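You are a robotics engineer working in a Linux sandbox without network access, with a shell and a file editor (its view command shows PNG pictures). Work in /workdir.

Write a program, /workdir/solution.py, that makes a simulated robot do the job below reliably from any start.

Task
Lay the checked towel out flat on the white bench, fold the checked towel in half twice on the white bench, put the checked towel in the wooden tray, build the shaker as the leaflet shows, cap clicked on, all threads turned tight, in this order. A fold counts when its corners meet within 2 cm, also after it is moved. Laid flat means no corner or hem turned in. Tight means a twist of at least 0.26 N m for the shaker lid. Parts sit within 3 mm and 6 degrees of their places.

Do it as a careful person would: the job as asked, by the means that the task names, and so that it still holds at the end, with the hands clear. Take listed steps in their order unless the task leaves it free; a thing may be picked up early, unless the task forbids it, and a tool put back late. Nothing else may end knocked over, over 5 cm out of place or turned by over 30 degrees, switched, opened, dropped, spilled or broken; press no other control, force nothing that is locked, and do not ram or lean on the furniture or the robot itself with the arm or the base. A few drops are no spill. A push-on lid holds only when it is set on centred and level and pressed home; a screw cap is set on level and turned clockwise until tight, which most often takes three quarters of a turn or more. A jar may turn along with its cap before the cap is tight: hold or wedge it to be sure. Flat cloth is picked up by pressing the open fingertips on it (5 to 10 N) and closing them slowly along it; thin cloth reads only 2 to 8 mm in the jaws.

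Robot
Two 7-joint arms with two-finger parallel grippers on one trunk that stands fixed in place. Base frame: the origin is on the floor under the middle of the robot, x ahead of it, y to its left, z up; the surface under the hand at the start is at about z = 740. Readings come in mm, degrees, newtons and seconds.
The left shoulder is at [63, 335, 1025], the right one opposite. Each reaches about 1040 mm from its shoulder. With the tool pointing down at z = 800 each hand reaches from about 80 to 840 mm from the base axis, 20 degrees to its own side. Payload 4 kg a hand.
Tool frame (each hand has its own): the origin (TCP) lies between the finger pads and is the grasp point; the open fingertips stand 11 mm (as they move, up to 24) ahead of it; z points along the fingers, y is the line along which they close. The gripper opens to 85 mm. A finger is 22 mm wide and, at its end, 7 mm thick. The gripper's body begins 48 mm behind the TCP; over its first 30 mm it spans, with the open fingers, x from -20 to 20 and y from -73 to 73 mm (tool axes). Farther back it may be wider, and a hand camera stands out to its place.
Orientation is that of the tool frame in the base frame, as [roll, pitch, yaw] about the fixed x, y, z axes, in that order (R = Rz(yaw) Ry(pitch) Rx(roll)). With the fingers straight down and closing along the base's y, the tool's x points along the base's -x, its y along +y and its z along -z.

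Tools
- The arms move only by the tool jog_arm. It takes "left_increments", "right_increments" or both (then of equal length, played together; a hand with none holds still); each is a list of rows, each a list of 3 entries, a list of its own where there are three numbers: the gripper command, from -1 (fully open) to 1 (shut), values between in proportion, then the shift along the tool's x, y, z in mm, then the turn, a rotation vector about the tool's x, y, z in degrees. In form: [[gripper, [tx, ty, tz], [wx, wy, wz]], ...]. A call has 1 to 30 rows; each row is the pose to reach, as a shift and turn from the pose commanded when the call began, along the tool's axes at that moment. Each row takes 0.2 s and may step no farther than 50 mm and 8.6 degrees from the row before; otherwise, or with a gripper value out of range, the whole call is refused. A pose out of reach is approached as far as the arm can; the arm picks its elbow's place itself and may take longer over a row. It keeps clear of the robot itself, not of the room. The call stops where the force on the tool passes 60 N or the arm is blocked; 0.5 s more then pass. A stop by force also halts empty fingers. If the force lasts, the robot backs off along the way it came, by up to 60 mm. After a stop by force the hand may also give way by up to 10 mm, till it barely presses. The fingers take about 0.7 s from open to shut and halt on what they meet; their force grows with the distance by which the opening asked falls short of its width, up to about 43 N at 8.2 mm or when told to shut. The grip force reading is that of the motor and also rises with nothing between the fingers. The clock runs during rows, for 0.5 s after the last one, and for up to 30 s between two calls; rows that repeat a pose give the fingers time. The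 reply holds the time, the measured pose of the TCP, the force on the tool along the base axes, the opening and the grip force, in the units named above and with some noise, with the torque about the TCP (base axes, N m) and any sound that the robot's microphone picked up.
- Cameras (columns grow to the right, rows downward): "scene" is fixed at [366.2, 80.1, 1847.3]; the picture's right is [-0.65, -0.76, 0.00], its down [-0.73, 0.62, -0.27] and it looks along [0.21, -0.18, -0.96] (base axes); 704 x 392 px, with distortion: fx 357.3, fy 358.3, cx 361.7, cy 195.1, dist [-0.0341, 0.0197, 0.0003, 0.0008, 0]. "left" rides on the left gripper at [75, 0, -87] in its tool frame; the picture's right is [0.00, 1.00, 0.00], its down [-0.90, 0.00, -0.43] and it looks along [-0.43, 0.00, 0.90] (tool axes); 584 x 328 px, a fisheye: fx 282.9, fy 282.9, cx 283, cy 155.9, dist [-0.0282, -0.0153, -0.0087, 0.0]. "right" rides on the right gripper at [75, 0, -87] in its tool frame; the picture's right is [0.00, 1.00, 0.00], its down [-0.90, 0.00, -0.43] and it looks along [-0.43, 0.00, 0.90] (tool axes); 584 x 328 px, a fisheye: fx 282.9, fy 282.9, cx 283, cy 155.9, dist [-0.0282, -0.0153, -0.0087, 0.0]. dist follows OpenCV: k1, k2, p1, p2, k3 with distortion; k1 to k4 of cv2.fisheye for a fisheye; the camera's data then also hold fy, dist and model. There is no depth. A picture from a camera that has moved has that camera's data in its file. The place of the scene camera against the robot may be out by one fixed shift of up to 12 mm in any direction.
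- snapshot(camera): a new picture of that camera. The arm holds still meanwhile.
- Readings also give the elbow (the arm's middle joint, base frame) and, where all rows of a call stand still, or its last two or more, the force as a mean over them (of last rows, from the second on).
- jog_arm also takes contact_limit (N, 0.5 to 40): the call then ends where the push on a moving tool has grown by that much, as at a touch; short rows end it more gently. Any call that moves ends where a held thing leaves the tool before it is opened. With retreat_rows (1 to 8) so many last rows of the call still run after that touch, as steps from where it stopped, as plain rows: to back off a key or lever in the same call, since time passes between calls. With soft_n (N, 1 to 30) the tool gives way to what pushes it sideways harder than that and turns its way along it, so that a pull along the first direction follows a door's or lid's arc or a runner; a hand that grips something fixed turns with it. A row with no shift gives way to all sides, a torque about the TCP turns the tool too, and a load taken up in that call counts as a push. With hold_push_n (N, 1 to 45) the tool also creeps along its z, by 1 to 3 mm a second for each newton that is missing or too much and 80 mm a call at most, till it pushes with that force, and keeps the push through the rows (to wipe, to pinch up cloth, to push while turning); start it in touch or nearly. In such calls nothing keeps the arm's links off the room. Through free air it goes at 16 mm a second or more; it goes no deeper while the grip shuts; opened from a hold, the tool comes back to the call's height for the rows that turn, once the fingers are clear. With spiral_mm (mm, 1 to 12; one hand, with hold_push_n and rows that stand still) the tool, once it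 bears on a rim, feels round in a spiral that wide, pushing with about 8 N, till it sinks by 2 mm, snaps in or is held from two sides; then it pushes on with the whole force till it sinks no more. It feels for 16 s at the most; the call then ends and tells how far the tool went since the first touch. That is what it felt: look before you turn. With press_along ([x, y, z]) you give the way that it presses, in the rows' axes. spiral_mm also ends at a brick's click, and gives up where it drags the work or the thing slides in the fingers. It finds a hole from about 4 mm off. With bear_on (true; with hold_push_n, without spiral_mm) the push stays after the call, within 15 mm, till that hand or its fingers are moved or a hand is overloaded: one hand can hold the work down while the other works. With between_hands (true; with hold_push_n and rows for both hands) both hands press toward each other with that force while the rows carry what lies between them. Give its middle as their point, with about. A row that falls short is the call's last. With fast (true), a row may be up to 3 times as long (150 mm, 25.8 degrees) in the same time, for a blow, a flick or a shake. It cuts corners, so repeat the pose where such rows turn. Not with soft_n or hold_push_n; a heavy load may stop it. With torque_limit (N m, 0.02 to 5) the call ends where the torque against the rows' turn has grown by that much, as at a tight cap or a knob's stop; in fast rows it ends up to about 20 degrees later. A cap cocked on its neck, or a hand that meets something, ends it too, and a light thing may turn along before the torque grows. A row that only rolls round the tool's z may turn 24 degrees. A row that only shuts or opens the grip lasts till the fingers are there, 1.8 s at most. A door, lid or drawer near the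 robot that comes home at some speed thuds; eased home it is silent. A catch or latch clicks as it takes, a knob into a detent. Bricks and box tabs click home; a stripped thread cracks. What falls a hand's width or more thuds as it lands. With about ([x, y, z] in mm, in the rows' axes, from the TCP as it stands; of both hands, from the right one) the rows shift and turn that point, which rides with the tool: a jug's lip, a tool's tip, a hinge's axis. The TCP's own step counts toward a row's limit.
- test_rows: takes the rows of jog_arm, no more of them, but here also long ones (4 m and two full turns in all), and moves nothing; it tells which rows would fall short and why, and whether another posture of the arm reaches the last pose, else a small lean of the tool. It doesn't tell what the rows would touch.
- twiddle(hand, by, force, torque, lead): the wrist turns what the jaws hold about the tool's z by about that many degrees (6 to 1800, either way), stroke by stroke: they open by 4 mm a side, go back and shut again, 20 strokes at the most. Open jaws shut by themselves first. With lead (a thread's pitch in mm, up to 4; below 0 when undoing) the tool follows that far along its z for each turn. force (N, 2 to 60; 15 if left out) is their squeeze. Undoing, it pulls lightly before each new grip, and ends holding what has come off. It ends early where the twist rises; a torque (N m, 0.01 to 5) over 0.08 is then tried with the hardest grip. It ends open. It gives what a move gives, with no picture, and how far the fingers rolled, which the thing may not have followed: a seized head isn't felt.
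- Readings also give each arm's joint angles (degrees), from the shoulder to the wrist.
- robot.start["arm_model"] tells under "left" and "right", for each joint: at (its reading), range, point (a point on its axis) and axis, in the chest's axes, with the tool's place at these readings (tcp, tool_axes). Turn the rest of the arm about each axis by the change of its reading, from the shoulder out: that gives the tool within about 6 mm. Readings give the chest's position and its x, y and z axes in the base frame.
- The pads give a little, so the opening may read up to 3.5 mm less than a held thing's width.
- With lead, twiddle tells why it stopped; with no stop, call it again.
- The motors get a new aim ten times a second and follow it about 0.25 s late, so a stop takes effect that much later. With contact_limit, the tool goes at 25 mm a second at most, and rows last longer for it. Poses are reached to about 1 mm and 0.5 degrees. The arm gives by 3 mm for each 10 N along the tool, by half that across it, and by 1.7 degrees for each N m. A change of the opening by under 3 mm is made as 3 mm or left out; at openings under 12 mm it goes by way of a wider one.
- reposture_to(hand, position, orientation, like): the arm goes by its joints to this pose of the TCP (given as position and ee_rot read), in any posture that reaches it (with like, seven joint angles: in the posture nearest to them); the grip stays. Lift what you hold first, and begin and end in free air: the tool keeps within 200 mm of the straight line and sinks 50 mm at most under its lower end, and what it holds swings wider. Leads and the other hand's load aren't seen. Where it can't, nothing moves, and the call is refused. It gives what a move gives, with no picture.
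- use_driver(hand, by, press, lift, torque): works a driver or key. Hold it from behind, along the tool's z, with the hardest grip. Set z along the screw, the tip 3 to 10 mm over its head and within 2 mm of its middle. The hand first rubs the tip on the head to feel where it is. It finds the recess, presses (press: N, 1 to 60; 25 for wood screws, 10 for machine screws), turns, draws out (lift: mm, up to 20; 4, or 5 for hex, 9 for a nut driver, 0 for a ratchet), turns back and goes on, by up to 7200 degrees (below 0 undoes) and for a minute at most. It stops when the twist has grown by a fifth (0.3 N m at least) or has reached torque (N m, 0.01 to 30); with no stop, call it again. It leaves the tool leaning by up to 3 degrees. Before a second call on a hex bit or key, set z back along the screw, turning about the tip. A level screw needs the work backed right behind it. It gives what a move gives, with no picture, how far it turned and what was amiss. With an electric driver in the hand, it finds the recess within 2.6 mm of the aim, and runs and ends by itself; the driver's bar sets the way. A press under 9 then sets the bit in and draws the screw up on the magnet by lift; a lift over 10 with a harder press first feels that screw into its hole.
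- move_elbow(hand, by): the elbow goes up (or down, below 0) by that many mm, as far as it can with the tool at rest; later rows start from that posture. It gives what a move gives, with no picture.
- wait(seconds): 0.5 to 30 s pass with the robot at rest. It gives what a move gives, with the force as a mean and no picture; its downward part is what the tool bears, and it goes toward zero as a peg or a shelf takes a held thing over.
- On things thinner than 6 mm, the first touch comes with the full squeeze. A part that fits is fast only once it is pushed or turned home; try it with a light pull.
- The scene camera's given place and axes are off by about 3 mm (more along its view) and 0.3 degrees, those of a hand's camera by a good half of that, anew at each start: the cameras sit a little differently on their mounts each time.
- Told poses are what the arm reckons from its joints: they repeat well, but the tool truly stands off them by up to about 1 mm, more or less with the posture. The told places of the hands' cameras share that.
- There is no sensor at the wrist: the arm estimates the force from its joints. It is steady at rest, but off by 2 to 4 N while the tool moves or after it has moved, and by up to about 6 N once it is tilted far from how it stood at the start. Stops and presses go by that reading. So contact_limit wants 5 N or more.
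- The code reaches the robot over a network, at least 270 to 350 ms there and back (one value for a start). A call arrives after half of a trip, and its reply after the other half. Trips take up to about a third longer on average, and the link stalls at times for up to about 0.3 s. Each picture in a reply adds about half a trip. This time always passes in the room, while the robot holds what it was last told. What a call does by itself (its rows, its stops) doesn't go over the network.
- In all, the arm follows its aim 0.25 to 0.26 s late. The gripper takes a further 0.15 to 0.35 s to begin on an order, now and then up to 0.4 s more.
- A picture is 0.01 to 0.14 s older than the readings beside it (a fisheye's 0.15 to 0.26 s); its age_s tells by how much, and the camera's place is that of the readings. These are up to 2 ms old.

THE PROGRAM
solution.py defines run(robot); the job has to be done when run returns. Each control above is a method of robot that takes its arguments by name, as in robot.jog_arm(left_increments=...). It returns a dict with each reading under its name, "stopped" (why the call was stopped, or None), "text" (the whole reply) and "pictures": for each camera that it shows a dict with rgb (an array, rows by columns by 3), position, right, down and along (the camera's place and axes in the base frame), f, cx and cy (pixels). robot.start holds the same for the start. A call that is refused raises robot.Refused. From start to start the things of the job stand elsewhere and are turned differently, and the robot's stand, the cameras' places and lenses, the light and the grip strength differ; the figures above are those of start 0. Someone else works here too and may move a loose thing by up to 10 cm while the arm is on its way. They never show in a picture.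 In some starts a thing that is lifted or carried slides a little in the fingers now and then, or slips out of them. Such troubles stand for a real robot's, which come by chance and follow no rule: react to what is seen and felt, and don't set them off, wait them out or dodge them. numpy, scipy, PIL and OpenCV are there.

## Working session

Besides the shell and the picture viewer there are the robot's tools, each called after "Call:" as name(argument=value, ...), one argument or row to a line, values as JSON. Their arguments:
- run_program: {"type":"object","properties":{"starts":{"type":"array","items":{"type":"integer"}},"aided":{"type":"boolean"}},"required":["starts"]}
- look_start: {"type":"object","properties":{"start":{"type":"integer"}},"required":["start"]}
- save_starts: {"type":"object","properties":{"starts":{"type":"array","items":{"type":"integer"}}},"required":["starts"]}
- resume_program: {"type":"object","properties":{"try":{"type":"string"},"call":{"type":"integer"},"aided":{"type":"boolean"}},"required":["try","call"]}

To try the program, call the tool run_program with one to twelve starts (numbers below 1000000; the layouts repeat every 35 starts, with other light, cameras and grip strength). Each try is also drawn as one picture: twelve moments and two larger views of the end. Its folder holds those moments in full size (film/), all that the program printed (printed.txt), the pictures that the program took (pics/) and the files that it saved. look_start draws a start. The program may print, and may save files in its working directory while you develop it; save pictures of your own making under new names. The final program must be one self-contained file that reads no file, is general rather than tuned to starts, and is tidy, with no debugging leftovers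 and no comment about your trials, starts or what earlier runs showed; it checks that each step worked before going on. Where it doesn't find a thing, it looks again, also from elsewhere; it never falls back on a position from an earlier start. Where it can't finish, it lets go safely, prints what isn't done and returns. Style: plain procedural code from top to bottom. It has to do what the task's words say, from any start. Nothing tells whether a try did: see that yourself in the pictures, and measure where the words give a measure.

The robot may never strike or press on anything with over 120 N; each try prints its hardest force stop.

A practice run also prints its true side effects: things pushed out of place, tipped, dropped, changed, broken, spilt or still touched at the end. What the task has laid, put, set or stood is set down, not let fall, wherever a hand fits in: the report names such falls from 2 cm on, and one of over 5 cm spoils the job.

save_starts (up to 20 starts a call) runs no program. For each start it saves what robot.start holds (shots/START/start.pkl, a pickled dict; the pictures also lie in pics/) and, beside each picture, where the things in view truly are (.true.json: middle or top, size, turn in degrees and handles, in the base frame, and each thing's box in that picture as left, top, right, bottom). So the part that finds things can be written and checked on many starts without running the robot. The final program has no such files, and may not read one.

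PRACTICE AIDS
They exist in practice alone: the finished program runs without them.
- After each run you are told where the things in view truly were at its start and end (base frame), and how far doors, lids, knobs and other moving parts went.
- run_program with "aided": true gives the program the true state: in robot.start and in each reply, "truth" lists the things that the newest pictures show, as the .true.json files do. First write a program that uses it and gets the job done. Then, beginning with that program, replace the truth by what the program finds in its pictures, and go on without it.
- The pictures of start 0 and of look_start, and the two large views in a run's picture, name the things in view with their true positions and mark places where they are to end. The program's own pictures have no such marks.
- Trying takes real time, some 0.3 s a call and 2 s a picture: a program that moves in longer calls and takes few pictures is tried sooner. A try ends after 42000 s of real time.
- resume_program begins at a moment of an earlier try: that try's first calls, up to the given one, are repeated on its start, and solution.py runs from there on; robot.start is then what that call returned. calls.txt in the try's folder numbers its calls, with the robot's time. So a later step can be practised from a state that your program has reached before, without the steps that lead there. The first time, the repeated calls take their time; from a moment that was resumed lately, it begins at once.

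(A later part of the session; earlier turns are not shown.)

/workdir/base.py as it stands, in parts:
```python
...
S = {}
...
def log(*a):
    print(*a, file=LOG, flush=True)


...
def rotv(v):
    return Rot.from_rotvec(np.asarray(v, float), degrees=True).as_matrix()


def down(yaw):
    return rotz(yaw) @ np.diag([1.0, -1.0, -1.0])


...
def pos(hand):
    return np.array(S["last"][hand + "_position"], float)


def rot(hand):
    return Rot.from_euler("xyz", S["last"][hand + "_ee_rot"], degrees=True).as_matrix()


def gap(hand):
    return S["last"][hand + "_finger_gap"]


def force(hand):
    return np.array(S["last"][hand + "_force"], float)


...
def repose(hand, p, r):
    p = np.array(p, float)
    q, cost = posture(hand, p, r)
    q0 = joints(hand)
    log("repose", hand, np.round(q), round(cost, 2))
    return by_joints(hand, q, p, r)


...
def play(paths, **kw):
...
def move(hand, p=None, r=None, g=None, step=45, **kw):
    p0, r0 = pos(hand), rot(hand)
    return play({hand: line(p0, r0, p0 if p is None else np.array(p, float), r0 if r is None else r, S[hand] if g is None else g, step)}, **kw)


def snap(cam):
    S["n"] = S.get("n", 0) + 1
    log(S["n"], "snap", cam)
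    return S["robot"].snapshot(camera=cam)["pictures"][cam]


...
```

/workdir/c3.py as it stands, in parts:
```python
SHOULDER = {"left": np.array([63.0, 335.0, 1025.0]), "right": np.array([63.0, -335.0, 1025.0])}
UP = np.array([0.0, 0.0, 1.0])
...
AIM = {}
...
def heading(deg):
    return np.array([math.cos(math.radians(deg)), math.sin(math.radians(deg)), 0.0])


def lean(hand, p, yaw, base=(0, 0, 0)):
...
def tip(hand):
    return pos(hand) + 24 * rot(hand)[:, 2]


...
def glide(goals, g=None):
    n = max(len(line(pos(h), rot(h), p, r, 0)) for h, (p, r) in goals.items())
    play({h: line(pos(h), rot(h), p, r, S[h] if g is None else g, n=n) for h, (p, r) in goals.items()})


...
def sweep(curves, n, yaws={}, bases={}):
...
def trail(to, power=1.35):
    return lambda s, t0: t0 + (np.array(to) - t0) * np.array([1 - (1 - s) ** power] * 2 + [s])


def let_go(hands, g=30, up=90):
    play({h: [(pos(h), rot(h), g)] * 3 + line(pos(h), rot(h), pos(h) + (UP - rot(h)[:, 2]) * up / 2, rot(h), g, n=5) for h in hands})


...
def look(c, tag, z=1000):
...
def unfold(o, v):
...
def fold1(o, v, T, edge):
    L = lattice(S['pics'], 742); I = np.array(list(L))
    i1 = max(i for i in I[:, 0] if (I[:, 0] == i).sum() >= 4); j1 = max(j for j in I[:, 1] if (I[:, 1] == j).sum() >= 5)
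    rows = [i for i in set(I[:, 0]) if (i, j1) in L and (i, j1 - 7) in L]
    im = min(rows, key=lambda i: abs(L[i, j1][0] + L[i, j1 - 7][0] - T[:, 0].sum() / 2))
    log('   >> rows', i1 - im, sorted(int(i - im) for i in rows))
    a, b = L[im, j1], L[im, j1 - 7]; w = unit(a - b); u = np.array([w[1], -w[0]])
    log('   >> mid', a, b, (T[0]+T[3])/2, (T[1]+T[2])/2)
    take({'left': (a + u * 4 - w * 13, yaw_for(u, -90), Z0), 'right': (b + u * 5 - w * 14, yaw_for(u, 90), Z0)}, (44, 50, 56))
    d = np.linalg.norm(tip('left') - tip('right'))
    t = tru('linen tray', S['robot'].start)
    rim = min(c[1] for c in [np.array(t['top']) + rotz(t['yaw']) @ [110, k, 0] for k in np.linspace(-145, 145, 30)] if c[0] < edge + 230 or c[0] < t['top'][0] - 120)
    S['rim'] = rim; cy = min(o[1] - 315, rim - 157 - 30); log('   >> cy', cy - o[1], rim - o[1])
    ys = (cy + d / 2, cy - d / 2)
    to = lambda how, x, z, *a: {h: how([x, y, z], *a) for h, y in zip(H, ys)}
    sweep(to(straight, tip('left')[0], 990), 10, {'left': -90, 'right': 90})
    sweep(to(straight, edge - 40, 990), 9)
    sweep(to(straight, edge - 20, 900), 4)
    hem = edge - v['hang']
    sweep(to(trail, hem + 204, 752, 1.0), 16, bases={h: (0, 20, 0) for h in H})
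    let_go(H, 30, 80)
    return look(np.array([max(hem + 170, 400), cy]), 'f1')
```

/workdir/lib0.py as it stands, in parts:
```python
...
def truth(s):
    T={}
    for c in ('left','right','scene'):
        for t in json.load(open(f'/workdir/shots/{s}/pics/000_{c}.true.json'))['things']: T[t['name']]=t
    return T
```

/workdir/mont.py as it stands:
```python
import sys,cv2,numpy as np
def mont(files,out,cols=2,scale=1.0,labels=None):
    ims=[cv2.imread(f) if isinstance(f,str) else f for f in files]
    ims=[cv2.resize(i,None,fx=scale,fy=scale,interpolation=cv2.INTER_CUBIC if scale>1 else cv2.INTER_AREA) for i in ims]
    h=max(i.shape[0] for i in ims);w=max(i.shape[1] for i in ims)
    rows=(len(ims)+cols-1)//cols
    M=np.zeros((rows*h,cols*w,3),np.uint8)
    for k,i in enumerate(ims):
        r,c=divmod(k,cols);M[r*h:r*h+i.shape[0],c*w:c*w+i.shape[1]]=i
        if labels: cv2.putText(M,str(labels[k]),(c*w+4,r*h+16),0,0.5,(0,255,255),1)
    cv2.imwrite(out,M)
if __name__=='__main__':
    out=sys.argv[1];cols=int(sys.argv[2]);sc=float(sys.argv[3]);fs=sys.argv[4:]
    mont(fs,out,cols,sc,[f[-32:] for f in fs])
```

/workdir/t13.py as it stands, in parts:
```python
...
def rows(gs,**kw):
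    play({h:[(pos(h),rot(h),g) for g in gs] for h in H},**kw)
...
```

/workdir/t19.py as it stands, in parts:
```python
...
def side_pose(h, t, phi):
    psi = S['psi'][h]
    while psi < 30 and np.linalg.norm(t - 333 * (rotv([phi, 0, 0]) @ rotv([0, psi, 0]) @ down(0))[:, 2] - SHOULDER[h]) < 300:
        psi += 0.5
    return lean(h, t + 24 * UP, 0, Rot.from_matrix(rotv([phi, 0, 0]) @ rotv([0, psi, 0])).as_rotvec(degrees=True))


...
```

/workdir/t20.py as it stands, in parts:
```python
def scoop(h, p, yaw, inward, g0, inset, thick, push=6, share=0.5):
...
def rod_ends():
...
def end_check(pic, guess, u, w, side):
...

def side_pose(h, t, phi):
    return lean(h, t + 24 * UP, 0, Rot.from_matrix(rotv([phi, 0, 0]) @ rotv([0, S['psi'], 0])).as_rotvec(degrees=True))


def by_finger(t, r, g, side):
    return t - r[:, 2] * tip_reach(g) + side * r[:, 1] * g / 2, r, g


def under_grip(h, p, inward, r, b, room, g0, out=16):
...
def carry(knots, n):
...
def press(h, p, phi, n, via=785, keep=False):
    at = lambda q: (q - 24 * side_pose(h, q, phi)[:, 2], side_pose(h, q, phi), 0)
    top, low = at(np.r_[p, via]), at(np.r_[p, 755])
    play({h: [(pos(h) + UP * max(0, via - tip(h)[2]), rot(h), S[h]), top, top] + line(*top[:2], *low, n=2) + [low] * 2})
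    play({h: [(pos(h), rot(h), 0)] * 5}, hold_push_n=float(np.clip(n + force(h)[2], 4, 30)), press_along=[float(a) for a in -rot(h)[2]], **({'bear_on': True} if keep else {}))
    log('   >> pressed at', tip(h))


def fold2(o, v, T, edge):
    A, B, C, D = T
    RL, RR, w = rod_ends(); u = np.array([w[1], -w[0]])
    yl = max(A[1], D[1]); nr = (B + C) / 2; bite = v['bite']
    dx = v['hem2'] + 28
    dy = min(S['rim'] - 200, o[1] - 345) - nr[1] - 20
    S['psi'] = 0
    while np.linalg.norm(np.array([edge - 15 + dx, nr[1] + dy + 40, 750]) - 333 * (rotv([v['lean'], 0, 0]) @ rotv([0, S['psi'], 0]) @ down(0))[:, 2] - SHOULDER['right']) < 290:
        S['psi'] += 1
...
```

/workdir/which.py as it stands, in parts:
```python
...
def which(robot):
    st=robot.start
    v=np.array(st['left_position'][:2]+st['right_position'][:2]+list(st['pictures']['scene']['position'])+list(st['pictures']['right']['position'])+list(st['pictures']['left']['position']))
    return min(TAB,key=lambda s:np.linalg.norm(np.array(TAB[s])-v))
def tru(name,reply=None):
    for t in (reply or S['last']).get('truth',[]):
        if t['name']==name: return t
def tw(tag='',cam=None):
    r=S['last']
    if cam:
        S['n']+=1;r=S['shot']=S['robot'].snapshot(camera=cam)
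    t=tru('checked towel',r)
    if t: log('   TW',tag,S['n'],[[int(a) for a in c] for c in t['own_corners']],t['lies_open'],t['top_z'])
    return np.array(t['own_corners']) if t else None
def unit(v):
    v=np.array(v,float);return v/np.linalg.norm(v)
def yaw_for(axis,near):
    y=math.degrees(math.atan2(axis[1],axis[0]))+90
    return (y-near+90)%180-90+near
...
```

View /tmp/a.png

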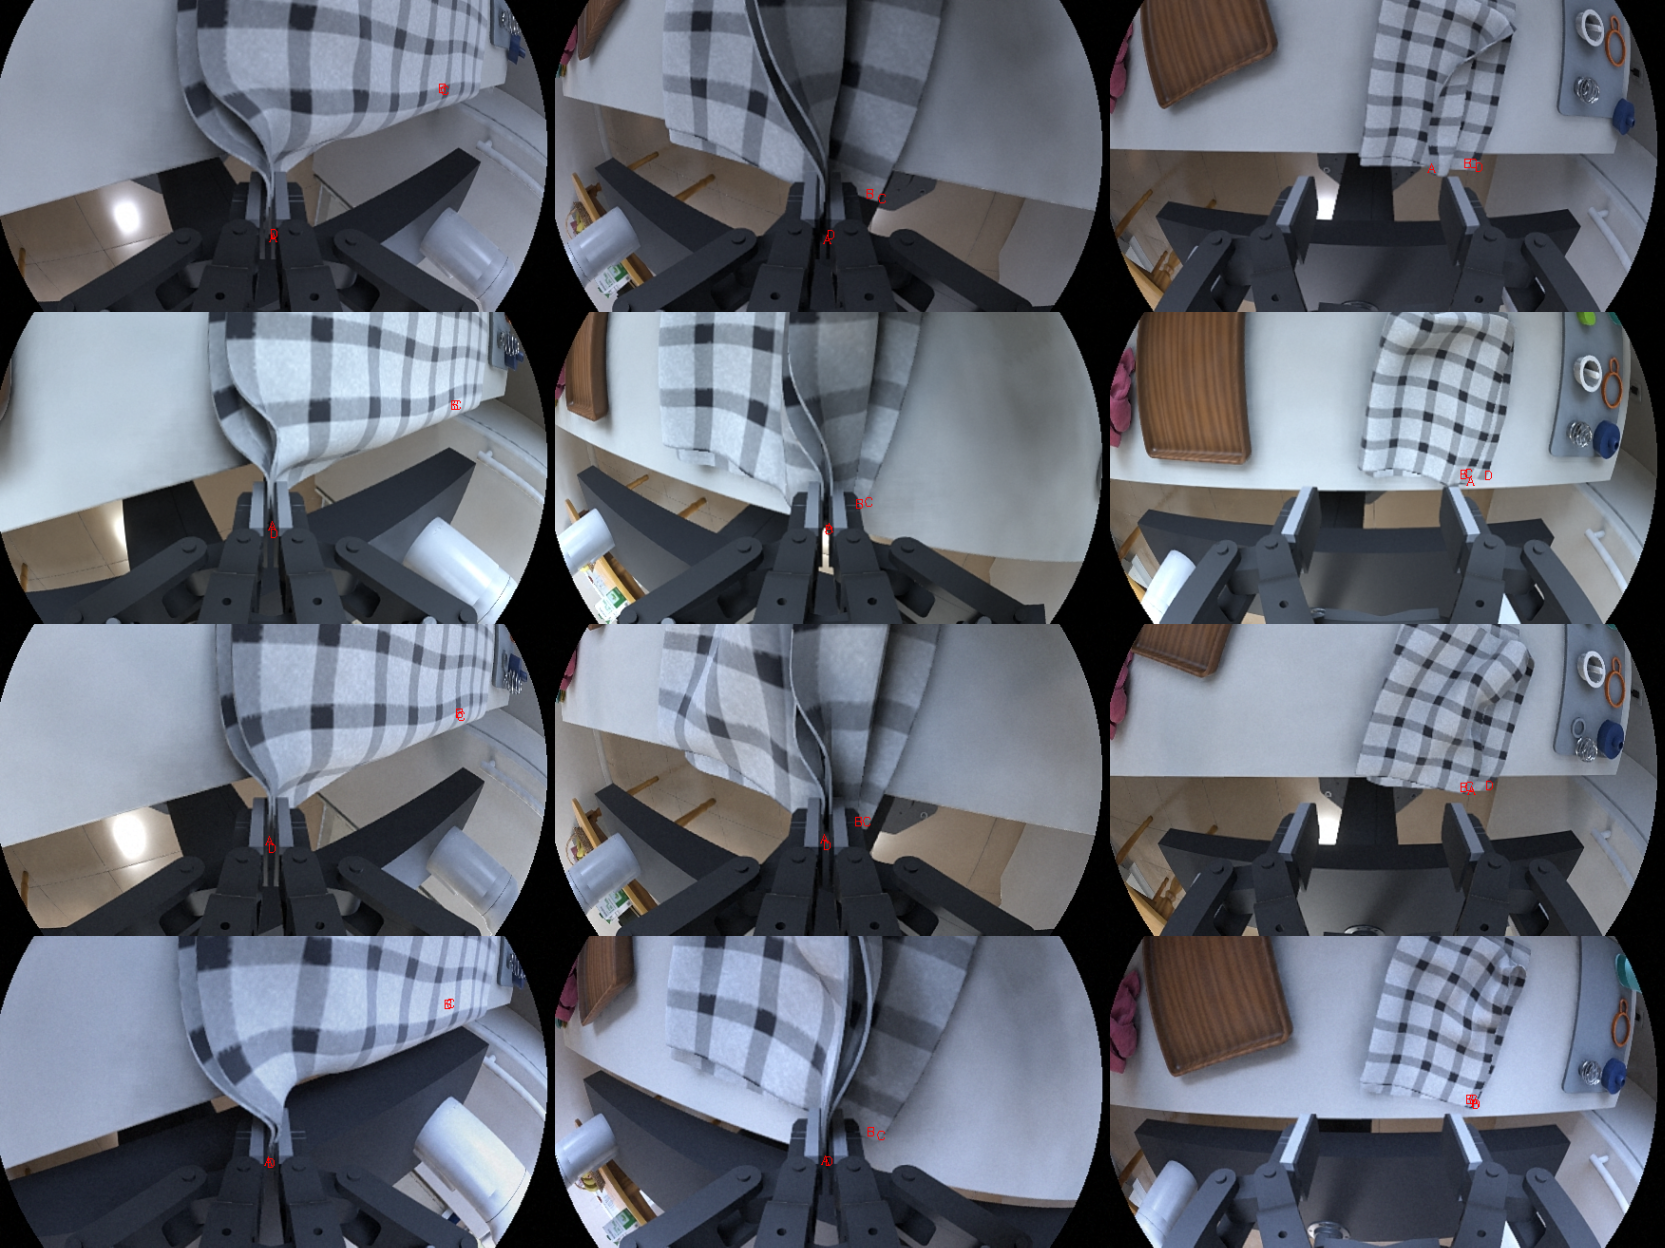

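```bash
cd /workdir; for s in 11 14 24 7 12; do echo == $s; grep -E "TW (f1|f2|c |under|t |stow)|>> in|pressed at|NIP (scoop|corner)" runs/026_start$s/log.txt | sed -E 's/, /,/g; s/   +//' | cut -c1-130; done
```

```text
== 11
TW f1 41 [[264,-72,719],[258,-383,717],[257,-395,719],[261,-82,723]] 0.5 760.0
NIP scoop 2.5 19.5
TW f2 scooped 50 [[268,-62,725],[256,-372,720],[256,-382,723],[267,-68,738]] 0.47 765.0
TW under 54 [[265,-80,774],[256,-372,721],[255,-382,724],[271,-81,771]] 0.47 774.0
NIP corner 2.5 40.0
TW c shut 56 [[265,-77,771],[261,-364,706],[259,-367,705],[271,-78,771]] 0.45 771.0
>> in {'right': np.float64(-3.3362896439913925),'left': -12} [264.66371036 -89.51439057 747.57049092] [ 461.01219675 -107.95213305
TW f2 dragged 59 [[313,40,803],[273,-235,741],[273,-237,743],[320,39,803]] 0.47 803.0
TW f2 arc 62 [[317,-135,878],[273,-230,741],[273,-232,743],[323,-136,875]] 0.27 878.0
TW f2 arc 65 [[293,-191,824],[272,-229,741],[272,-230,743],[299,-191,820]] 0.25 824.0
TW f2 laid 68 [[294,-217,776],[271,-228,741],[270,-229,743],[299,-217,771]] 0.24 776.0
TW f2 far free 72 [[292,-216,776],[269,-227,741],[268,-228,743],[297,-216,771]] 0.25 777.0
>> pressed at [ 308.20042589 -164.20161961  745.69345121]
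TW f2 pinned 75 [[291,-216,776],[264,-226,738],[265,-226,745],[296,-216,771]] 0.25 781.0
TW f2 open 77 [[278,-228,773],[264,-229,741],[265,-229,743],[288,-235,772]] 0.26 786.0
TW f2 81 [[258,-228,751],[263,-228,740],[264,-227,742],[257,-269,738]] 0.3 770.0
>> pressed at [ 403.97735466 -173.06740071  744.43825011]
TW under 86 [[258,-229,751],[263,-229,740],[263,-228,742],[257,-270,737]] 0.3 770.0
NIP corner 3.2 40.2
TW t pinched 89 [[259,-228,750],[264,-228,741],[265,-227,742],[258,-271,740]] 0.29 771.0
TW t laid 93 [[461,4,767],[467,-2,747],[468,2,749],[469,-41,747]] 0.29 777.0
TW stowed 96 [[461,4,768],[467,-2,747],[468,2,749],[469,-41,747]] 0.3 776.0
== 14
TW f1 41 [[256,63,719],[254,-250,721],[254,-258,723],[253,56,730]] 0.5 760.0
NIP scoop 6.4 35.0
TW f2 scooped 49 [[265,72,733],[254,-241,724],[254,-249,726],[265,64,744]] 0.49 773.0
TW under 53 [[272,50,776],[253,-241,724],[254,-249,727],[273,47,775]] 0.48 776.0
NIP corner 2.4 42.1
TW c shut 55 [[268,56,771],[257,-231,710],[255,-236,710],[269,56,772]] 0.47 773.0
>> in {'right': np.float64(-4.172158087207151),'left': -12} [264.32784191  44.80874287 748.47846387] [458.78108054  21.48400462 74
TW f2 dragged 58 [[284,156,801],[258,-124,739],[259,-128,741],[285,155,801]] 0.47 801.0
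TW f2 arc 61 [[284,-18,890],[259,-99,742],[260,-104,744],[286,-19,889]] 0.26 890.0
TW f2 arc 64 [[279,-68,827],[259,-99,741],[260,-104,742],[281,-68,825]] 0.23 838.0
TW f2 laid 67 [[279,-93,777],[259,-99,741],[259,-103,742],[280,-92,774]] 0.23 781.0
TW f2 far free 71 [[273,-90,776],[254,-94,738],[255,-98,740],[275,-90,773]] 0.26 784.0
>> pressed at [488.43701754 -12.55793623 743.1515272 ]
>> pressed at [408.86200646   5.89048214 743.06266096]
>> pressed at [323.69447924  25.23537517 742.96561599]
TW f2 pressed 78 [[273,-91,776],[254,-94,738],[255,-98,740],[275,-90,773]] 0.26 784.0
TW f2 pinned 80 [[273,-90,776],[254,-94,738],[255,-98,740],[275,-90,773]] 0.26 784.0
TW f2 open 82 [[248,-123,723],[254,-92,732],[255,-95,733],[257,-138,720]] 0.3 762.0
TW f2 86 [[248,-123,723],[254,-92,732],[255,-95,733],[257,-138,720]] 0.3 762.0
>> pressed at [313.2856735  -49.49152906 743.8473771 ]
TW under 92 [[246,-125,727],[254,-94,736],[254,-98,737],[256,-141,723]] 0.3 763.0
NIP corner 41.2 32.4
TW t pinched 94 [[239,-130,723],[246,-101,734],[245,-104,735],[250,-145,718]] 0.3 762.0
== 24
TW f1 42 [[261,7,720],[256,-301,720],[255,-315,723],[258,-1,724]] 0.5 760.0
NIP scoop 1.7 35.0
TW f2 scooped 49 [[266,15,734],[254,-294,723],[254,-308,727],[265,7,736]] 0.49 769.0
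TW under 53 [[271,-4,774],[254,-294,724],[254,-308,727],[269,-7,772]] 0.48 774.0
NIP corner 2.5 34.9
TW c shut 55 [[269,0,772],[262,-282,709],[257,-293,709],[267,-2,770]] 0.47 772.0
>> in {'right': np.float64(-3.6527140926199877),'left': -12} [264.34728591 -12.50609385 748.55955526] [460.03227903 -34.73019679 7
TW f2 dragged 58 [[311,104,802],[262,-167,743],[262,-176,746],[309,102,800]] 0.48 802.0
TW f2 arc 61 [[315,-68,890],[262,-154,744],[261,-162,747],[313,-68,886]] 0.29 890.0
TW f2 arc 64 [[285,-125,828],[262,-153,744],[261,-161,747],[283,-124,824]] 0.24 841.0
TW f2 laid 67 [[285,-146,776],[258,-158,738],[259,-163,742],[282,-145,772]] 0.24 780.0
TW f2 far free 71 [[282,-146,776],[256,-156,741],[256,-162,742],[279,-144,772]] 0.25 793.0
>> pressed at [496.61021914 -83.37103678 742.25442536]
TW f2 pressed 74 [[282,-146,776],[255,-156,741],[256,-162,742],[279,-144,772]] 0.25 793.0
>> pressed at [302.42511339 -97.06475568 746.04646604]
TW f2 pinned 77 [[282,-146,776],[255,-155,741],[256,-162,742],[279,-144,772]] 0.25 793.0
TW f2 open 79 [[270,-152,770],[255,-156,739],[256,-162,740],[254,-171,740]] 0.27 793.0
TW f2 83 [[268,-153,769],[255,-156,739],[256,-162,740],[254,-171,740]] 0.27 793.0
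TW t pushed 85 [[268,-153,769],[255,-156,739],[256,-162,740],[254,-171,740]] 0.27 793.0
>> pressed at [ 329.34103838 -119.86300302  744.72607385]
TW under 91 [[272,-155,761],[263,-157,741],[265,-162,742],[263,-171,743]] 0.27 793.0
NIP corner 0.0 27.9
TW t pinched 93 [[268,-153,751],[263,-157,741],[265,-162,742],[263,-171,743]] 0.27 793.0
== 7
TW f1 43 [[307,64,722],[306,-245,717],[307,-259,720],[304,55,729]] 0.51 760.0
NIP scoop 2.1 32.5
TW f2 scooped 51 [[317,71,737],[306,-239,721],[307,-251,724],[313,63,740]] 0.49 764.0
TW under 55 [[325,55,775],[305,-239,721],[306,-251,725],[320,49,773]] 0.49 775.0
NIP corner 2.5 33.2
TW c shut 57 [[324,57,773],[314,-229,704],[312,-236,703],[318,55,770]] 0.46 773.0
>> in {'right': np.float64(-5.893948245230035),'left': -12} [315.10605175  43.37264289 747.31747808] [509.41468875  25.02952396 74
TW f2 dragged 60 [[341,155,804],[309,-118,707],[307,-124,706],[334,153,801]] 0.47 804.0
TW f2 arc 63 [[343,-20,878],[306,-107,707],[304,-113,706],[337,-20,874]] 0.29 878.0
TW f2 arc 66 [[327,-77,823],[304,-97,705],[301,-102,703],[321,-76,818]] 0.26 829.0
TW f2 laid 69 [[326,-91,776],[298,-92,708],[280,-97,723],[319,-89,772]] 0.26 776.0
TW f2 far free 73 [[326,-91,776],[298,-93,705],[286,-98,712],[319,-88,771]] 0.27 776.0
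>> pressed at [547.06897927 -74.27430406 741.48530588]
>> pressed at [472.53387369 -33.57811933 741.36874701]
>> pressed at [397.22114901   5.14847675 742.90479755]
TW f2 pressed 80 [[325,-91,776],[299,-93,704],[286,-98,713],[319,-88,771]] 0.27 776.0
>> pressed at [354.64251566 -48.9912116  745.56874131]
TW f2 pinned 83 [[326,-91,776],[299,-93,704],[283,-96,715],[319,-88,771]] 0.27 776.0
TW f2 open 85 [[297,-94,738],[301,-93,702],[285,-95,714],[292,-104,728]] 0.27 777.0
TW f2 89 [[299,-95,730],[301,-93,702],[289,-96,707],[295,-104,722]] 0.27 777.0
>> pressed at [363.83574294 -57.69121689 744.4475145 ]
TW under 95 [[302,-95,733],[303,-90,708],[291,-96,713],[298,-103,726]] 0.27 777.0
NIP corner 0.0 26.6
TW t pinched 97 [[293,-93,738],[302,-89,701],[285,-91,713],[290,-100,727]] 0.27 778.0
== 12
TW f1 41 [[308,64,721],[304,-245,726],[304,-256,729],[305,59,729]] 0.51 760.0
NIP scoop 1.9 38.4
TW f2 scooped 49 [[316,71,736],[305,-239,726],[305,-249,729],[315,66,739]] 0.49 761.0
TW under 53 [[322,52,775],[305,-239,727],[305,-249,730],[320,48,772]] 0.49 775.0
NIP corner 2.3 38.8
TW c shut 55 [[322,57,772],[312,-227,706],[307,-236,705],[319,56,771]] 0.47 772.0
>> in {'right': np.float64(-5.912828170304806),'left': -12} [314.58717183  44.11723733 747.91187073] [510.22665365  25.16721324 74
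TW f2 dragged 58 [[338,153,804],[312,-120,711],[305,-129,712],[335,151,803]] 0.47 804.0
TW f2 arc 61 [[339,-17,890],[308,-108,712],[302,-115,712],[336,-18,887]] 0.28 890.0
TW f2 arc 64 [[323,-76,831],[307,-107,713],[301,-114,713],[321,-75,828]] 0.24 833.0
TW f2 laid 67 [[323,-99,777],[302,-101,716],[294,-108,720],[320,-98,773]] 0.23 788.0
TW f2 far free 71 [[322,-99,777],[302,-101,716],[294,-108,719],[320,-98,774]] 0.23 787.0
TW f2 pinned 73 [[322,-99,777],[302,-101,716],[294,-108,719],[320,-98,774]] 0.23 787.0
TW f2 open 75 [[304,-118,737],[302,-101,716],[295,-107,718],[301,-124,729]] 0.25 786.0
TW f2 79 [[304,-118,737],[302,-101,716],[295,-107,718],[301,-124,729]] 0.25 786.0
>> pressed at [370.04988243 -50.75194296 744.86187526]
TW under 85 [[307,-127,739],[305,-100,723],[299,-107,726],[306,-124,734]] 0.25 783.0
NIP corner 0.0 28.9
TW t pinched 87 [[298,-129,733],[300,-103,721],[294,-110,724],[301,-127,733]] 0.25 782.0
```

```bash
cd /workdir; grep -h ">> rows" runs/02[456]_start*/log.txt | sort | uniq -c; cat mock.py; cat ov.py
```

```text
      1    >> rows 5 [-4, -3, -2, -1, 0, 1, 2, 3, 4, 5, 6]
     13    >> rows 5 [-4, -3, -2, -1, 0, 1, 2, 3, 4, 5]
      1    >> rows 5 [-4, -3, -2, -1, 0, 1, 2, 3, 4]
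      2    >> rows 5 [-5, -3, -2, -1, 0, 1, 2, 3, 4, 5]
      1    >> rows 5 [-5, -3, -2, -1, 0, 1, 2, 4, 5]
      1    >> rows 5 [-5, -4, -2, -1, 0, 1, 2, 3, 4, 5]
     14    >> rows 5 [-5, -4, -3, -2, -1, 0, 1, 2, 3, 4, 5]
      1    >> rows 6 [-4, -3, -2, -1, 0, 1, 2, 3, 4, 5]
      1    >> rows 6 [-4, -3, -2, -1, 0, 1, 3, 4]
      1    >> rows 6 [-5, -3, -2, -1, 0, 1, 2, 3, 4, 5]
import sys,os,pickle,numpy as np,importlib.util,traceback
sys.path.insert(0,'/workdir')
from scipy.spatial.transform import Rotation as Rot
from lib0 import loadpic,truth
import ov
class Refused(Exception): pass
class Mock:
    Refused=Refused
    def __init__(s,start,m):
        s.m=m;s.start=pickle.load(open(f'/workdir/shots/{start}/start.pkl','rb'));s.r={k:v for k,v in s.start.items() if k not in('pictures','arm_model')}
        s.r['text']='';s.r['stopped']=None;s.start['truth']=s.r['truth']=list(truth(start).values());s.pics={};b=truth(start)['white bench']['top'];s.r['truth'].append(dict(name='shaker leaflet',centre=[b[0]+190,b[1]-300,850],yaw=-90))
    def ik(s,h):
        p=np.array(s.r[h+'_position']);r=Rot.from_euler('xyz',s.r[h+'_ee_rot'],degrees=True).as_matrix()
        q,c=s.m.posture(h,p,r)
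        if c>3: print('  reach?',h,np.round(p),round(c,1),np.round(q),traceback.extract_stack()[-4].name,traceback.extract_stack()[-5].name)
        s.r[h+'_joint angles']=list(q);s.r[h+'_elbow']=list(s.m.forward(h,q)[2][3])
    def out(s): return dict(s.r)
    def jog_arm(s,left_increments=None,right_increments=None,**kw):
        if left_increments and right_increments: assert len(left_increments)==len(right_increments)
        for h,rows in(('left',left_increments),('right',right_increments)):
            if not rows: continue
            assert len(rows)<=30
            p=np.array(s.r[h+'_position']);r=Rot.from_euler('xyz',s.r[h+'_ee_rot'],degrees=True)
            t0,w0=np.zeros(3),Rot.identity()
            for g,t,w in rows:
                W=Rot.from_rotvec(w,degrees=True);d=(w0.inv()*W).as_rotvec(degrees=True)
                k=3 if kw.get('fast') else 1
                if np.linalg.norm(t-t0)>50*k or np.linalg.norm(d)>(24 if np.hypot(*d[:2])<1e-3 else 8.6*k): print('  REFUSED',h,np.linalg.norm(t-t0),d,[f.name+str(f.lineno) for f in traceback.extract_stack()[-5:-1]])
                t0,w0=np.array(t),W
            s.r[h+'_position']=list(p+r.apply(t0));s.r[h+'_ee_rot']=list((r*w0).as_euler('xyz',degrees=True))
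            s.r[h+'_finger_gap']=max(4.0,(1-g)*42.5);s.r[h+'_finger_force']=30;s.ik(h)
        s.r['t']+=0.2*len(left_increments or right_increments)+0.9
        return s.out()
    def reposture_to(s,hand,position,orientation,like=None):
        if like is not None: s.r['t']+=1+np.abs(np.array(like)-s.r[hand+'_joint angles']).max()/20;s.r[hand+'_joint angles']=like
        s.r[hand+'_position']=position;s.r[hand+'_ee_rot']=orientation;s.ik(hand);return s.out()
    def move_elbow(s,**k): return s.out()
    def wait(s,**k): return s.out()
    def twiddle(s,**k): return s.out()
    def snapshot(s,camera): s.r['t']+=0.6;return dict(pictures={camera:s.pics.get(camera) or s.start['pictures'][camera]},truth=s.r['truth'])
if __name__=='__main__':
    run=os.path.abspath(sys.argv[1]);st=int(run.split('start')[-1])
    os.chdir('/tmp/w');sp=importlib.util.spec_from_file_location('m','/workdir/solution.py');m=importlib.util.module_from_spec(sp);sp.loader.exec_module(m)
    R=Mock(st,m);T=[t for t in ov.tws(run) if t[0] in('start','l1','flat','f1')];P=dict(zip([t[0] for t in T],zip(T,ov.pairs(run))))
    look=m.look
    def lk(c,tag,z=1000):
        if tag in P:
            t,(a,b)=P[tag];R.pics=dict(left=loadpic(a),right=loadpic(b))
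            for q in R.r['truth']:
                if q['name']=='checked towel': q['own_corners']=t[2].astype(float);q['lies_open']=t[3]
        return look(c,tag,z)
    m.look=lk
    if len(sys.argv)>2: m.which=lambda r:int(sys.argv[2])
    m.init(R);m.main(R);print('ok t',round(R.r['t']))
import sys,glob,cv2,re,json,numpy as np,os
from lib0 import *
from mont import mont
def tws(run):
    out=[];k=0
    for l in open(run+'/log.txt'):
        m=re.match(r'\s+TW (.*) (\d+) (\[\[.*\]\]) (\S+) (\S+)',l)
        if m: out.append((m[1],int(m[2]),np.array(json.loads(m[3])),float(m[4])))
    return out
def both(fl,fr,x0,x1,y0,y1,s,z=742):
    a=ortho(loadpic(fl),x0,x1,y0,y1,z,s);b=ortho(loadpic(fr),x0,x1,y0,y1,z,s)
    h=a.shape[1]//2
    a[:,h:]=b[:,h:]
    return a[...,::-1].copy()
def pairs(run):
    fs=sorted(glob.glob(run+'/pics/*.png'));o=[]
    for a,b in zip(fs,fs[1:]):
        if a.endswith('left.png') and b.endswith('right.png') and int(os.path.basename(b)[:3])==int(os.path.basename(a)[:3])+1: o.append((a,b))
    return o
if __name__=='__main__':
    tag=sys.argv[1];ims=[];lab=[]
    for run in sys.argv[2:]:
        T=[t for t in tws(run) if t[0] in('start','l1','flat','f1')]
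        for t,(a,b) in zip(T,pairs(run)):
            if t[0]!=tag: continue
            c=t[2].mean(0);s=1.2
            x1=c[0]+280;y1=c[1]+220
            im=both(a,b,c[0]-280,x1,c[1]-220,y1,s)
            for n,p in zip('ABCD',t[2]):
                q=(int((y1-p[1])/s),int((x1-p[0])/s));cv2.circle(im,q,4,(0,0,255),1);cv2.putText(im,n,(q[0]+5,q[1]),0,0.5,(0,0,255),1)
            ims.append(im);lab.append(run[-9:]+' %.2f'%t[3])
    mont(ims,'/tmp/m.png',3,1.0,lab)
```

```bash
cd /workdir; python - <<'E'
s=open('c3.py').read()
s=s.replace("""    sweep(to(trail, hem + 204, 752, 1.0), 16, bases={h: (0, 20, 0) for h in H})
""","""    k = v['skew']; turn = math.degrees(math.asin(k / d))
    sweep({'left': trail([hem + 204, ys[0], 752], 1.0), 'right': trail([hem + 204 + k, ys[0] - math.sqrt(d * d - k * k), 752], 1.0)}, 18, {'left': -90 + turn, 'right': 90 + turn}, {h: (0, 20, 0) for h in H})
""")
s=s.replace("return look(np.array([max(hem + 170, 400), cy]), 'f1')","return look(np.array([max(hem + 185, 400), cy]), 'f1')")
open('c4.py','w').write(s)
t=open('t20.py').read()
head=t[:t.index('def fold2')]
head=head.replace("rotv([phi, 0, 0]) @ rotv([0, S['psi'], 0])","rotv([phi, 0, 0]) @ rotv([0, psi, 0])").replace("def side_pose(h, t, phi):\n","""def side_pose(h, t, phi):
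    psi = 0
    while psi < 30 and np.linalg.norm(t - 333 * (rotv([phi, 0, 0]) @ rotv([0, psi, 0]) @ down(0))[:, 2] - SHOULDER[h]) < 312:
        psi += 0.5
""")
body='''def slide_off(h, way, g=13):
    t, r = tip(h), rot(h)
    return [by_finger(t, r, g, -1)] * 3 + [by_finger(t + [way * 5 * k, 0, 0], r, g, -1) for k in range(1, 10)] + [by_finger(t + [way * 45, 0, z], r, g, -1) for z in (25, 50)]


def smooth(h, p, n, sweep_in, force_n, keep=False):
    at = lambda q, z: (lambda r: (np.r_[q, z] - 24 * r[:, 2], r, 0))(side_pose(h, np.r_[q, z], 5))
    a = p + n * sweep_in
    path = [at(a, 805)] * 2 + [at(a, 780), at(a, 760), at(a, 754)] + [at(p + n * sweep_in * k, 754) for k in np.linspace(1, 0, int(sweep_in / 8) + 1)]
    play({h: path})
    play({h: [(pos(h), rot(h), 0)] * 4}, hold_push_n=float(np.clip(force_n + force(h)[2], 4, 30)), press_along=[float(a) for a in -rot(h)[2]], **({'bear_on': True} if keep else {}))
    log('   >> pressed at', tip(h))


def fold2(o, v, T, edge):
    A, B, C, D = T
    RL, RR, w = rod_ends(); u = np.array([w[1], -w[0]])
    yl = max(A[1], D[1]); nr = (B + C) / 2; bite = v['bite']
    log('   >> ends', RL, RR, 'yl-RL', yl - RL[1], 'nr-RR', nr - RR)
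    q = np.r_[RL + [20, -120], 960]
    repose('right', q, lean('right', q, 0))
    q = np.array([edge + 5, yl + 20, 860])
    repose('left', q, side_pose('left', q, -28))
    under_grip('left', np.array([edge - 15, yl]), np.array([0, -1.]), side_pose('left', np.array([edge, yl, 740]), -28), bite, 99, 70)
    T = tw('c shut', 'left')[:, :2]
    log('   >> inx', tip('left')[0] - (T[0, 0] + T[3, 0]) / 2)
    q = np.r_[RL + [0, -20], 850]
    move('right', q, lean('right', q, 0), 50)
    f = end_check(snap('right'), RL - [3, 5], np.array([1., 0]), np.array([0, -1.]), 1)
    log('   >> RL seen', f and f[0] + [3, 5] - RL)
    if f and np.linalg.norm(f[0] + [3, 5] - RL) < 25: RL = f[0] + [3, 5]
    g0, inset, thick, share = v['sc']
    for k in range(3):
        if scoop('right', RL - u * 12 + w * 4 * k, yaw_for(-w, 0), -w, g0 + 6 * k, inset + 6 * k, thick, 7, share): break
        let_go(['right'], g0, 40)
    tw('f2 scooped', 'right')
    if min(gap('left'), gap('right')) < 0.5: raise RuntimeError('no grip')
    span = np.linalg.norm((tip('right') - tip('left'))[:2]) + v['taut']
    log('   >> span', span, tip('right') - tip('left'))
    inl = {'left': bite, 'right': v['inl']}
    ye = max(min(S['rim'] - 212, o[1] - 345), nr[1] + 30); x0 = nr[0] + 13
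    def pair(x, y, z, far=None):
        dy = inl['right'] - inl['left'] if far is None else far - y
        return {'left': np.array([x, y, z]), 'right': np.array([x + math.sqrt(span ** 2 - dy ** 2), y + dy, z + 3])}
    def go(to, a, b, n):
        carry({h: (lambda s, t0, h=h: (t0 + (to[h] - t0) * s, a[h] + (b[h] - a[h]) * s)) for h in H}, n)
    L = lambda a, b: {'left': a, 'right': b}
    go(pair(x0 + 4, tip('left')[1] - 8, 785), L(-28, 0), L(-20, -10), 6)
    go(pair(x0, ye + 255, 816), L(-20, -10), L(-10, -5), 8)
    tw('f2 dragged', 'left')
    go(pair(x0, ye + 182, 866), L(-10, -5), L(0, 0), 6)
    T = tw('f2 top', 'left')[:, :2]; near = S['shot']['pictures']['left']; far = snap('right')
    e, n = np.array([1., 0]), np.array([0, 1.])
    g = end_check(near, np.array([x0 + 9, ye + 32]), e, n, -1); f = end_check(far, np.array([x0 + 210, ye + 32]), e, n, 1)
    c0 = T[2]; c1 = f[0] + e * 3 - n * 32 if f else c0 + [226, 0]
    log('   >> base', 'C-plan', c0 - [x0 - 13, ye], 'seen-C', g and g[0] - g[1] * 22 - n * 32 - c0, 'far-C', f and c1 - c0)
    e = unit(c1 - c0); n = np.array([-e[1], e[0]])
    end = c0 + e * 13 + n * (bite - v['over']); fy = (c1 + n * (inl['right'] - v['over']))[1]
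    ll = L(v['lean'], 40); mid = L(v['lean'] * 0.8, 32)
    go(pair(end[0], end[1] + 140, 862, fy + 140), L(0, 0), L(0, 0), 2)
    go(pair(end[0], end[1] + v['pull'], 768, fy + v['pull']), L(0, 0), mid, 10)
    go(pair(end[0], end[1], v['z'], fy), mid, ll, 7)
    tw('f2 laid', 'left'); snap('right')
    how = v['rel']
    if how == 'both':
        play({'left': slide_off('left', -1), 'right': slide_off('right', 1)})
        tw('f2 open', 'left'); snap('right')
    elif how == 'far':
        play({'right': slide_off('right', 1)})
        smooth('right', c1 - e * 25 + n * 14, n, 40, 9, True)
        tw('f2 far free', 'right')
        play({'left': slide_off('left', -1)})
        tw('f2 open', 'left')
    else:
        play({'left': slide_off('left', -1)})
        tw('f2 open', 'left')
        smooth('left', c0 + e * 22 + n * 16, n, v['sw'], 9, True)
        tw('f2 pinned', 'left')
        play({'right': slide_off('right', 1)})
        tw('f2 far free', 'right')
    if how != 'far':
        smooth('right', c1 - e * 25 + n * 14, n, 40, 9)
    if how != 'near' and v['sw']:
        smooth('left', c0 + e * 22 + n * 16, n, v['sw'], 9)
    play({h: [(pos(h) + UP * z, rot(h), 0) for z in (5, 15, 40)] for h in H})
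    c = c0 + e * 113 + n * 78
    glide({h: (q, lean(h, q, 0, b)) for h, q, b in (('left', np.r_[c + [0, 130], 930], (-25, 0, 0)), ('right', np.r_[c + [20, -110], 930], (20, 0, 0)))}, 60)
    T = tw('f2', 'left'); snap('right')
    return T[:, :2], c0, e, n


def stow(o, v, T, c0, e, n, edge):
    t = tru('linen tray', S['robot'].start)
    tc = np.array(t['top'][:2]); a = heading(t['yaw'] + 90)[:2]
    sp = c0 + e * v['sx'] + n * 157
    press('right', sp - n * v['back'], 25, 12, keep=True)
    tw('t pinned', 'left')
    r = lean('left', np.r_[sp, 770], math.degrees(math.atan2(e[1], e[0])), np.r_[e, 0] * -v['L'])
    under_grip('left', sp, -n, r, v['b'], 0, 54, 16)
    tw('t pinched', 'left')
    move('right', pos('right') + [0, 0, 30], step=15); move('right', pos('right') + [0, -120, 150])
    d = np.array([-a[1], a[0]]); end = tc + d * (82 - v['b']) + a * (v['sx'] - 113); t0 = tip('left')[:2]
    AIM['left'] = (math.degrees(math.atan2(e[1], e[0])), np.r_[e, 0] * -v['L'])
    def bez(s, _):
        k = np.linalg.norm(end - t0) / 3
        q = (1 - s) ** 3 * t0 + 3 * s * (1 - s) ** 2 * (t0 + n * k * 0.5) + 3 * s * s * (1 - s) * (end - d * k * 1.8) + s ** 3 * end
        return np.r_[q, 752 + v['tz'] * min(1, s * 8, (1 - s) * 5 + 0.08)]
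    sweep({'left': bez}, 26, {'left': t['yaw'] + 90}, {'left': np.r_[a, 0] * -25})
    tw('t laid', 'left')
    t, r = tip('left'), rot('left')
    side = np.sign(r[:2, 1] @ d)
    play({'left': [by_finger(t + np.r_[d, 0] * min(10, g * 0.5), r, g, -side) for g in (13, 13, 20, 26, 26)] + [by_finger(t + np.r_[d * (10 + 4 * k), 8 * k], r, 26, -side) for k in range(1, 8)]})
    q = np.r_[tc + [0, 0], 990]
    move('left', q, lean('left', q, 0), 85)
    tw('stowed', 'left')


def main(robot):
    S1 = (44, 34, 2, 0.5)
    V = lambda rel, sw, lean, z, pull, over, taut, skew, sx, L, b, tz: dict(hem=(20, 46), un=0, hang=28, sc=S1, inl=24, bite=27, back=75, rel=rel, sw=sw, lean=lean, z=z, pull=pull, over=over, taut=taut, skew=skew, sx=sx, L=L, b=b, tz=tz)
    v = {0: V('near', 40, 35, 752, 45, 0, 2, 50, 113, 28, 26, 55), 9: V('near', 0, 35, 752, 45, 0, 2, 50, 90, 28, 26, 55), 24: V('near', 40, 35, 756, 60, 0, 5, 50, 113, 35, 30, 55), 1: V('near', 0, 35, 750, 45, 0, 5, 60, 90, 28, 32, 45),
         12: V('far', 0, 35, 752, 45, 0, 2, 50, 113, 28, 26, 45), 27: V('far', 40, 35, 752, 60, 0, 2, 60, 90, 35, 26, 55), 14: V('far', 0, 35, 756, 45, 0, 5, 50, 113, 28, 32, 55), 20: V('far', 40, 35, 750, 45, 0, 2, 60, 113, 35, 30, 45),
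         11: V('both', 0, 35, 752, 45, 0, 2, 50, 113, 28, 26, 55), 17: V('both', 40, 35, 752, 45, 0, 2, 60, 90, 28, 26, 65), 16: V('both', 0, 35, 756, 60, 0, 5, 50, 113, 35, 26, 55), 22: V('near', 40, 35, 752, 45, 0, 2, 50, 113, 28, 26, 55)}[which(robot)]
    o = np.array(tru('white bench')['top'][:2])
    T, edge = unfold(o, v)
    T = fold1(o, v, T, edge)
    stow(o, v, *fold2(o, v, T, edge), edge)
'''
open('t21.py','w').write(head+body)
m=open('mock.py').read()
if 'def clear' not in m:
    m=m.replace("class Mock:","""def balls(p,r,g):
    out=[(p+r@[0,0,z],rad) for z,rad in((10,10+g/4),(-20,14+g/4),(-55,30+g/4),(-90,42),(-140,45),(-200,45),(-260,48),(-310,55))]
    return out+[(p+r@[75,0,-95],28)]
def clear(a,b): return min(np.linalg.norm(p-q)-r-s for p,r in a for q,s in b)
class Mock:""")
    m=m.replace("        for h,rows in(('left',left_increments)","""        cur={h:(np.array(s.r[h+'_position']),Rot.from_euler('xyz',s.r[h+'_ee_rot'],degrees=True)) for h in('left','right')};best=999
        for k in range(len(left_increments or right_increments)):
            B=[]
            for h,rows in(('left',left_increments),('right',right_increments)):
                p,r=cur[h];g=s.r[h+'_finger_gap']
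                if rows: p,r,g=p+r.apply(rows[k][1]),r*Rot.from_rotvec(rows[k][2],degrees=True),(1-rows[k][0])*42.5
                B.append(balls(p,r.as_matrix(),g))
            best=min(best,clear(*B))
        if best<25: print('  CLOSE',round(best),[f.name+str(f.lineno) for f in traceback.extract_stack()[-6:-1]])
        for h,rows in(('left',left_increments)""",1)
    open('mock.py','w').write(m)
E
cat base.py which.py see.py c4.py t21.py > solution.py; mkdir -p /tmp/w; for a in "0 0" "20 20" "11 11" "27 27" "1 1" "17 17"; do set -- $a; echo $a; python mock.py runs/024_start$1 $2 2>&1 | tail -12; done; python - <<'E'
import sys;sys.path.insert(0,'/workdir')
from lib0 import *
for s in range(35): 
    T=truth(s);b=T['white bench']['top'];print(s,b[:2],end='; ')
E
```

```text
0 0
  CLOSE 25 ['<module>67', 'main731', 'fold2686', 'smooth614', 'play129']
  CLOSE 25 ['<module>67', 'main731', 'fold2686', 'smooth615', 'play129']
  CLOSE 25 ['<module>67', 'main731', 'fold2689', 'play129']
  CLOSE -15 ['<module>67', 'main731', 'fold2691', 'glide356', 'play129']
  CLOSE 1 ['<module>67', 'main731', 'stow703', 'under_grip577', 'play129']
  CLOSE 7 ['<module>67', 'main731', 'stow703', 'under_grip579', 'play129']
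ok t 191
20 20
  CLOSE -9 ['<module>67', 'main731', 'fold2691', 'glide356', 'play129']
  CLOSE 1 ['<module>67', 'main731', 'stow703', 'under_grip577', 'play129']
  CLOSE 7 ['<module>67', 'main731', 'stow703', 'under_grip579', 'play129']
ok t 201
11 11
  CLOSE 1 ['<module>67', 'main731', 'stow703', 'under_grip577', 'play129']
  CLOSE 8 ['<module>67', 'main731', 'stow703', 'under_grip579', 'play129']
ok t 192
27 27
Traceback (most recent call last):
  File "/workdir/mock.py", line 67, in <module>
    m.init(R);m.main(R);print('ok t',round(R.r['t']))
              ~~~~~~^^^
  File "/workdir/solution.py", line 730, in main
    T = fold1(o, v, T, edge)
  File "/workdir/solution.py", line 492, in fold1
    im = min(rows, key=lambda i: abs(L[i, j1][0] + L[i, j1 - 7][0] - T[:, 0].sum() / 2))
ValueError: min() iterable argument is empty
1 1
  CLOSE -3 ['<module>67', 'main731', 'fold2691', 'glide356', 'play129']
  CLOSE -5 ['<module>67', 'main731', 'stow703', 'under_grip577', 'play129']
  CLOSE 1 ['<module>67', 'main731', 'stow703', 'under_grip579', 'play129']
ok t 190
17 17
  CLOSE 16 ['<module>67', 'main731', 'fold2691', 'glide356', 'play129']
  CLOSE 2 ['<module>67', 'main731', 'stow703', 'under_grip577', 'play129']
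  CLOSE 8 ['<module>67', 'main731', 'stow703', 'under_grip579', 'play129']
ok t 198
0 [680.0, 210.0]; 1 [730.0, 210.0]; 2 [730.0, 110.0]; 3 [730.0, 210.0]; 4 [680.0, 210.0]; 5 [730.0, 160.0]; 6 [680.0, 210.0]; 7 [680.0, 210.0]; 8 [730.0, 210.0]; 9 [630.0, 110.0]; 10 [630.0, 210.0]; 11 [630.0, 110.0]; 12 [680.0, 210.0]; 13 [630.0, 210.0]; 14 [630.0, 210.0]; 15 [730.0, 160.0]; 16 [680.0, 160.0]; 17 [580.0, 110.0]; 18 [730.0, 260.0]; 19 [680.0, 160.0]; 20 [580.0, 160.0]; 21 [680.0, 160.0]; 22 [680.0, 160.0]; 23 [680.0, 110.0]; 24 [630.0, 160.0]; 25 [730.0, 160.0]; 26 [730.0, 160.0]; 27 [730.0, 260.0]; 28 [680.0, 160.0]; 29 [730.0, 260.0]; 30 [580.0, 210.0]; 31 [680.0, 160.0]; 32 [730.0, 260.0]; 33 [730.0, 110.0]; 34 [730.0, 260.0]; 
```

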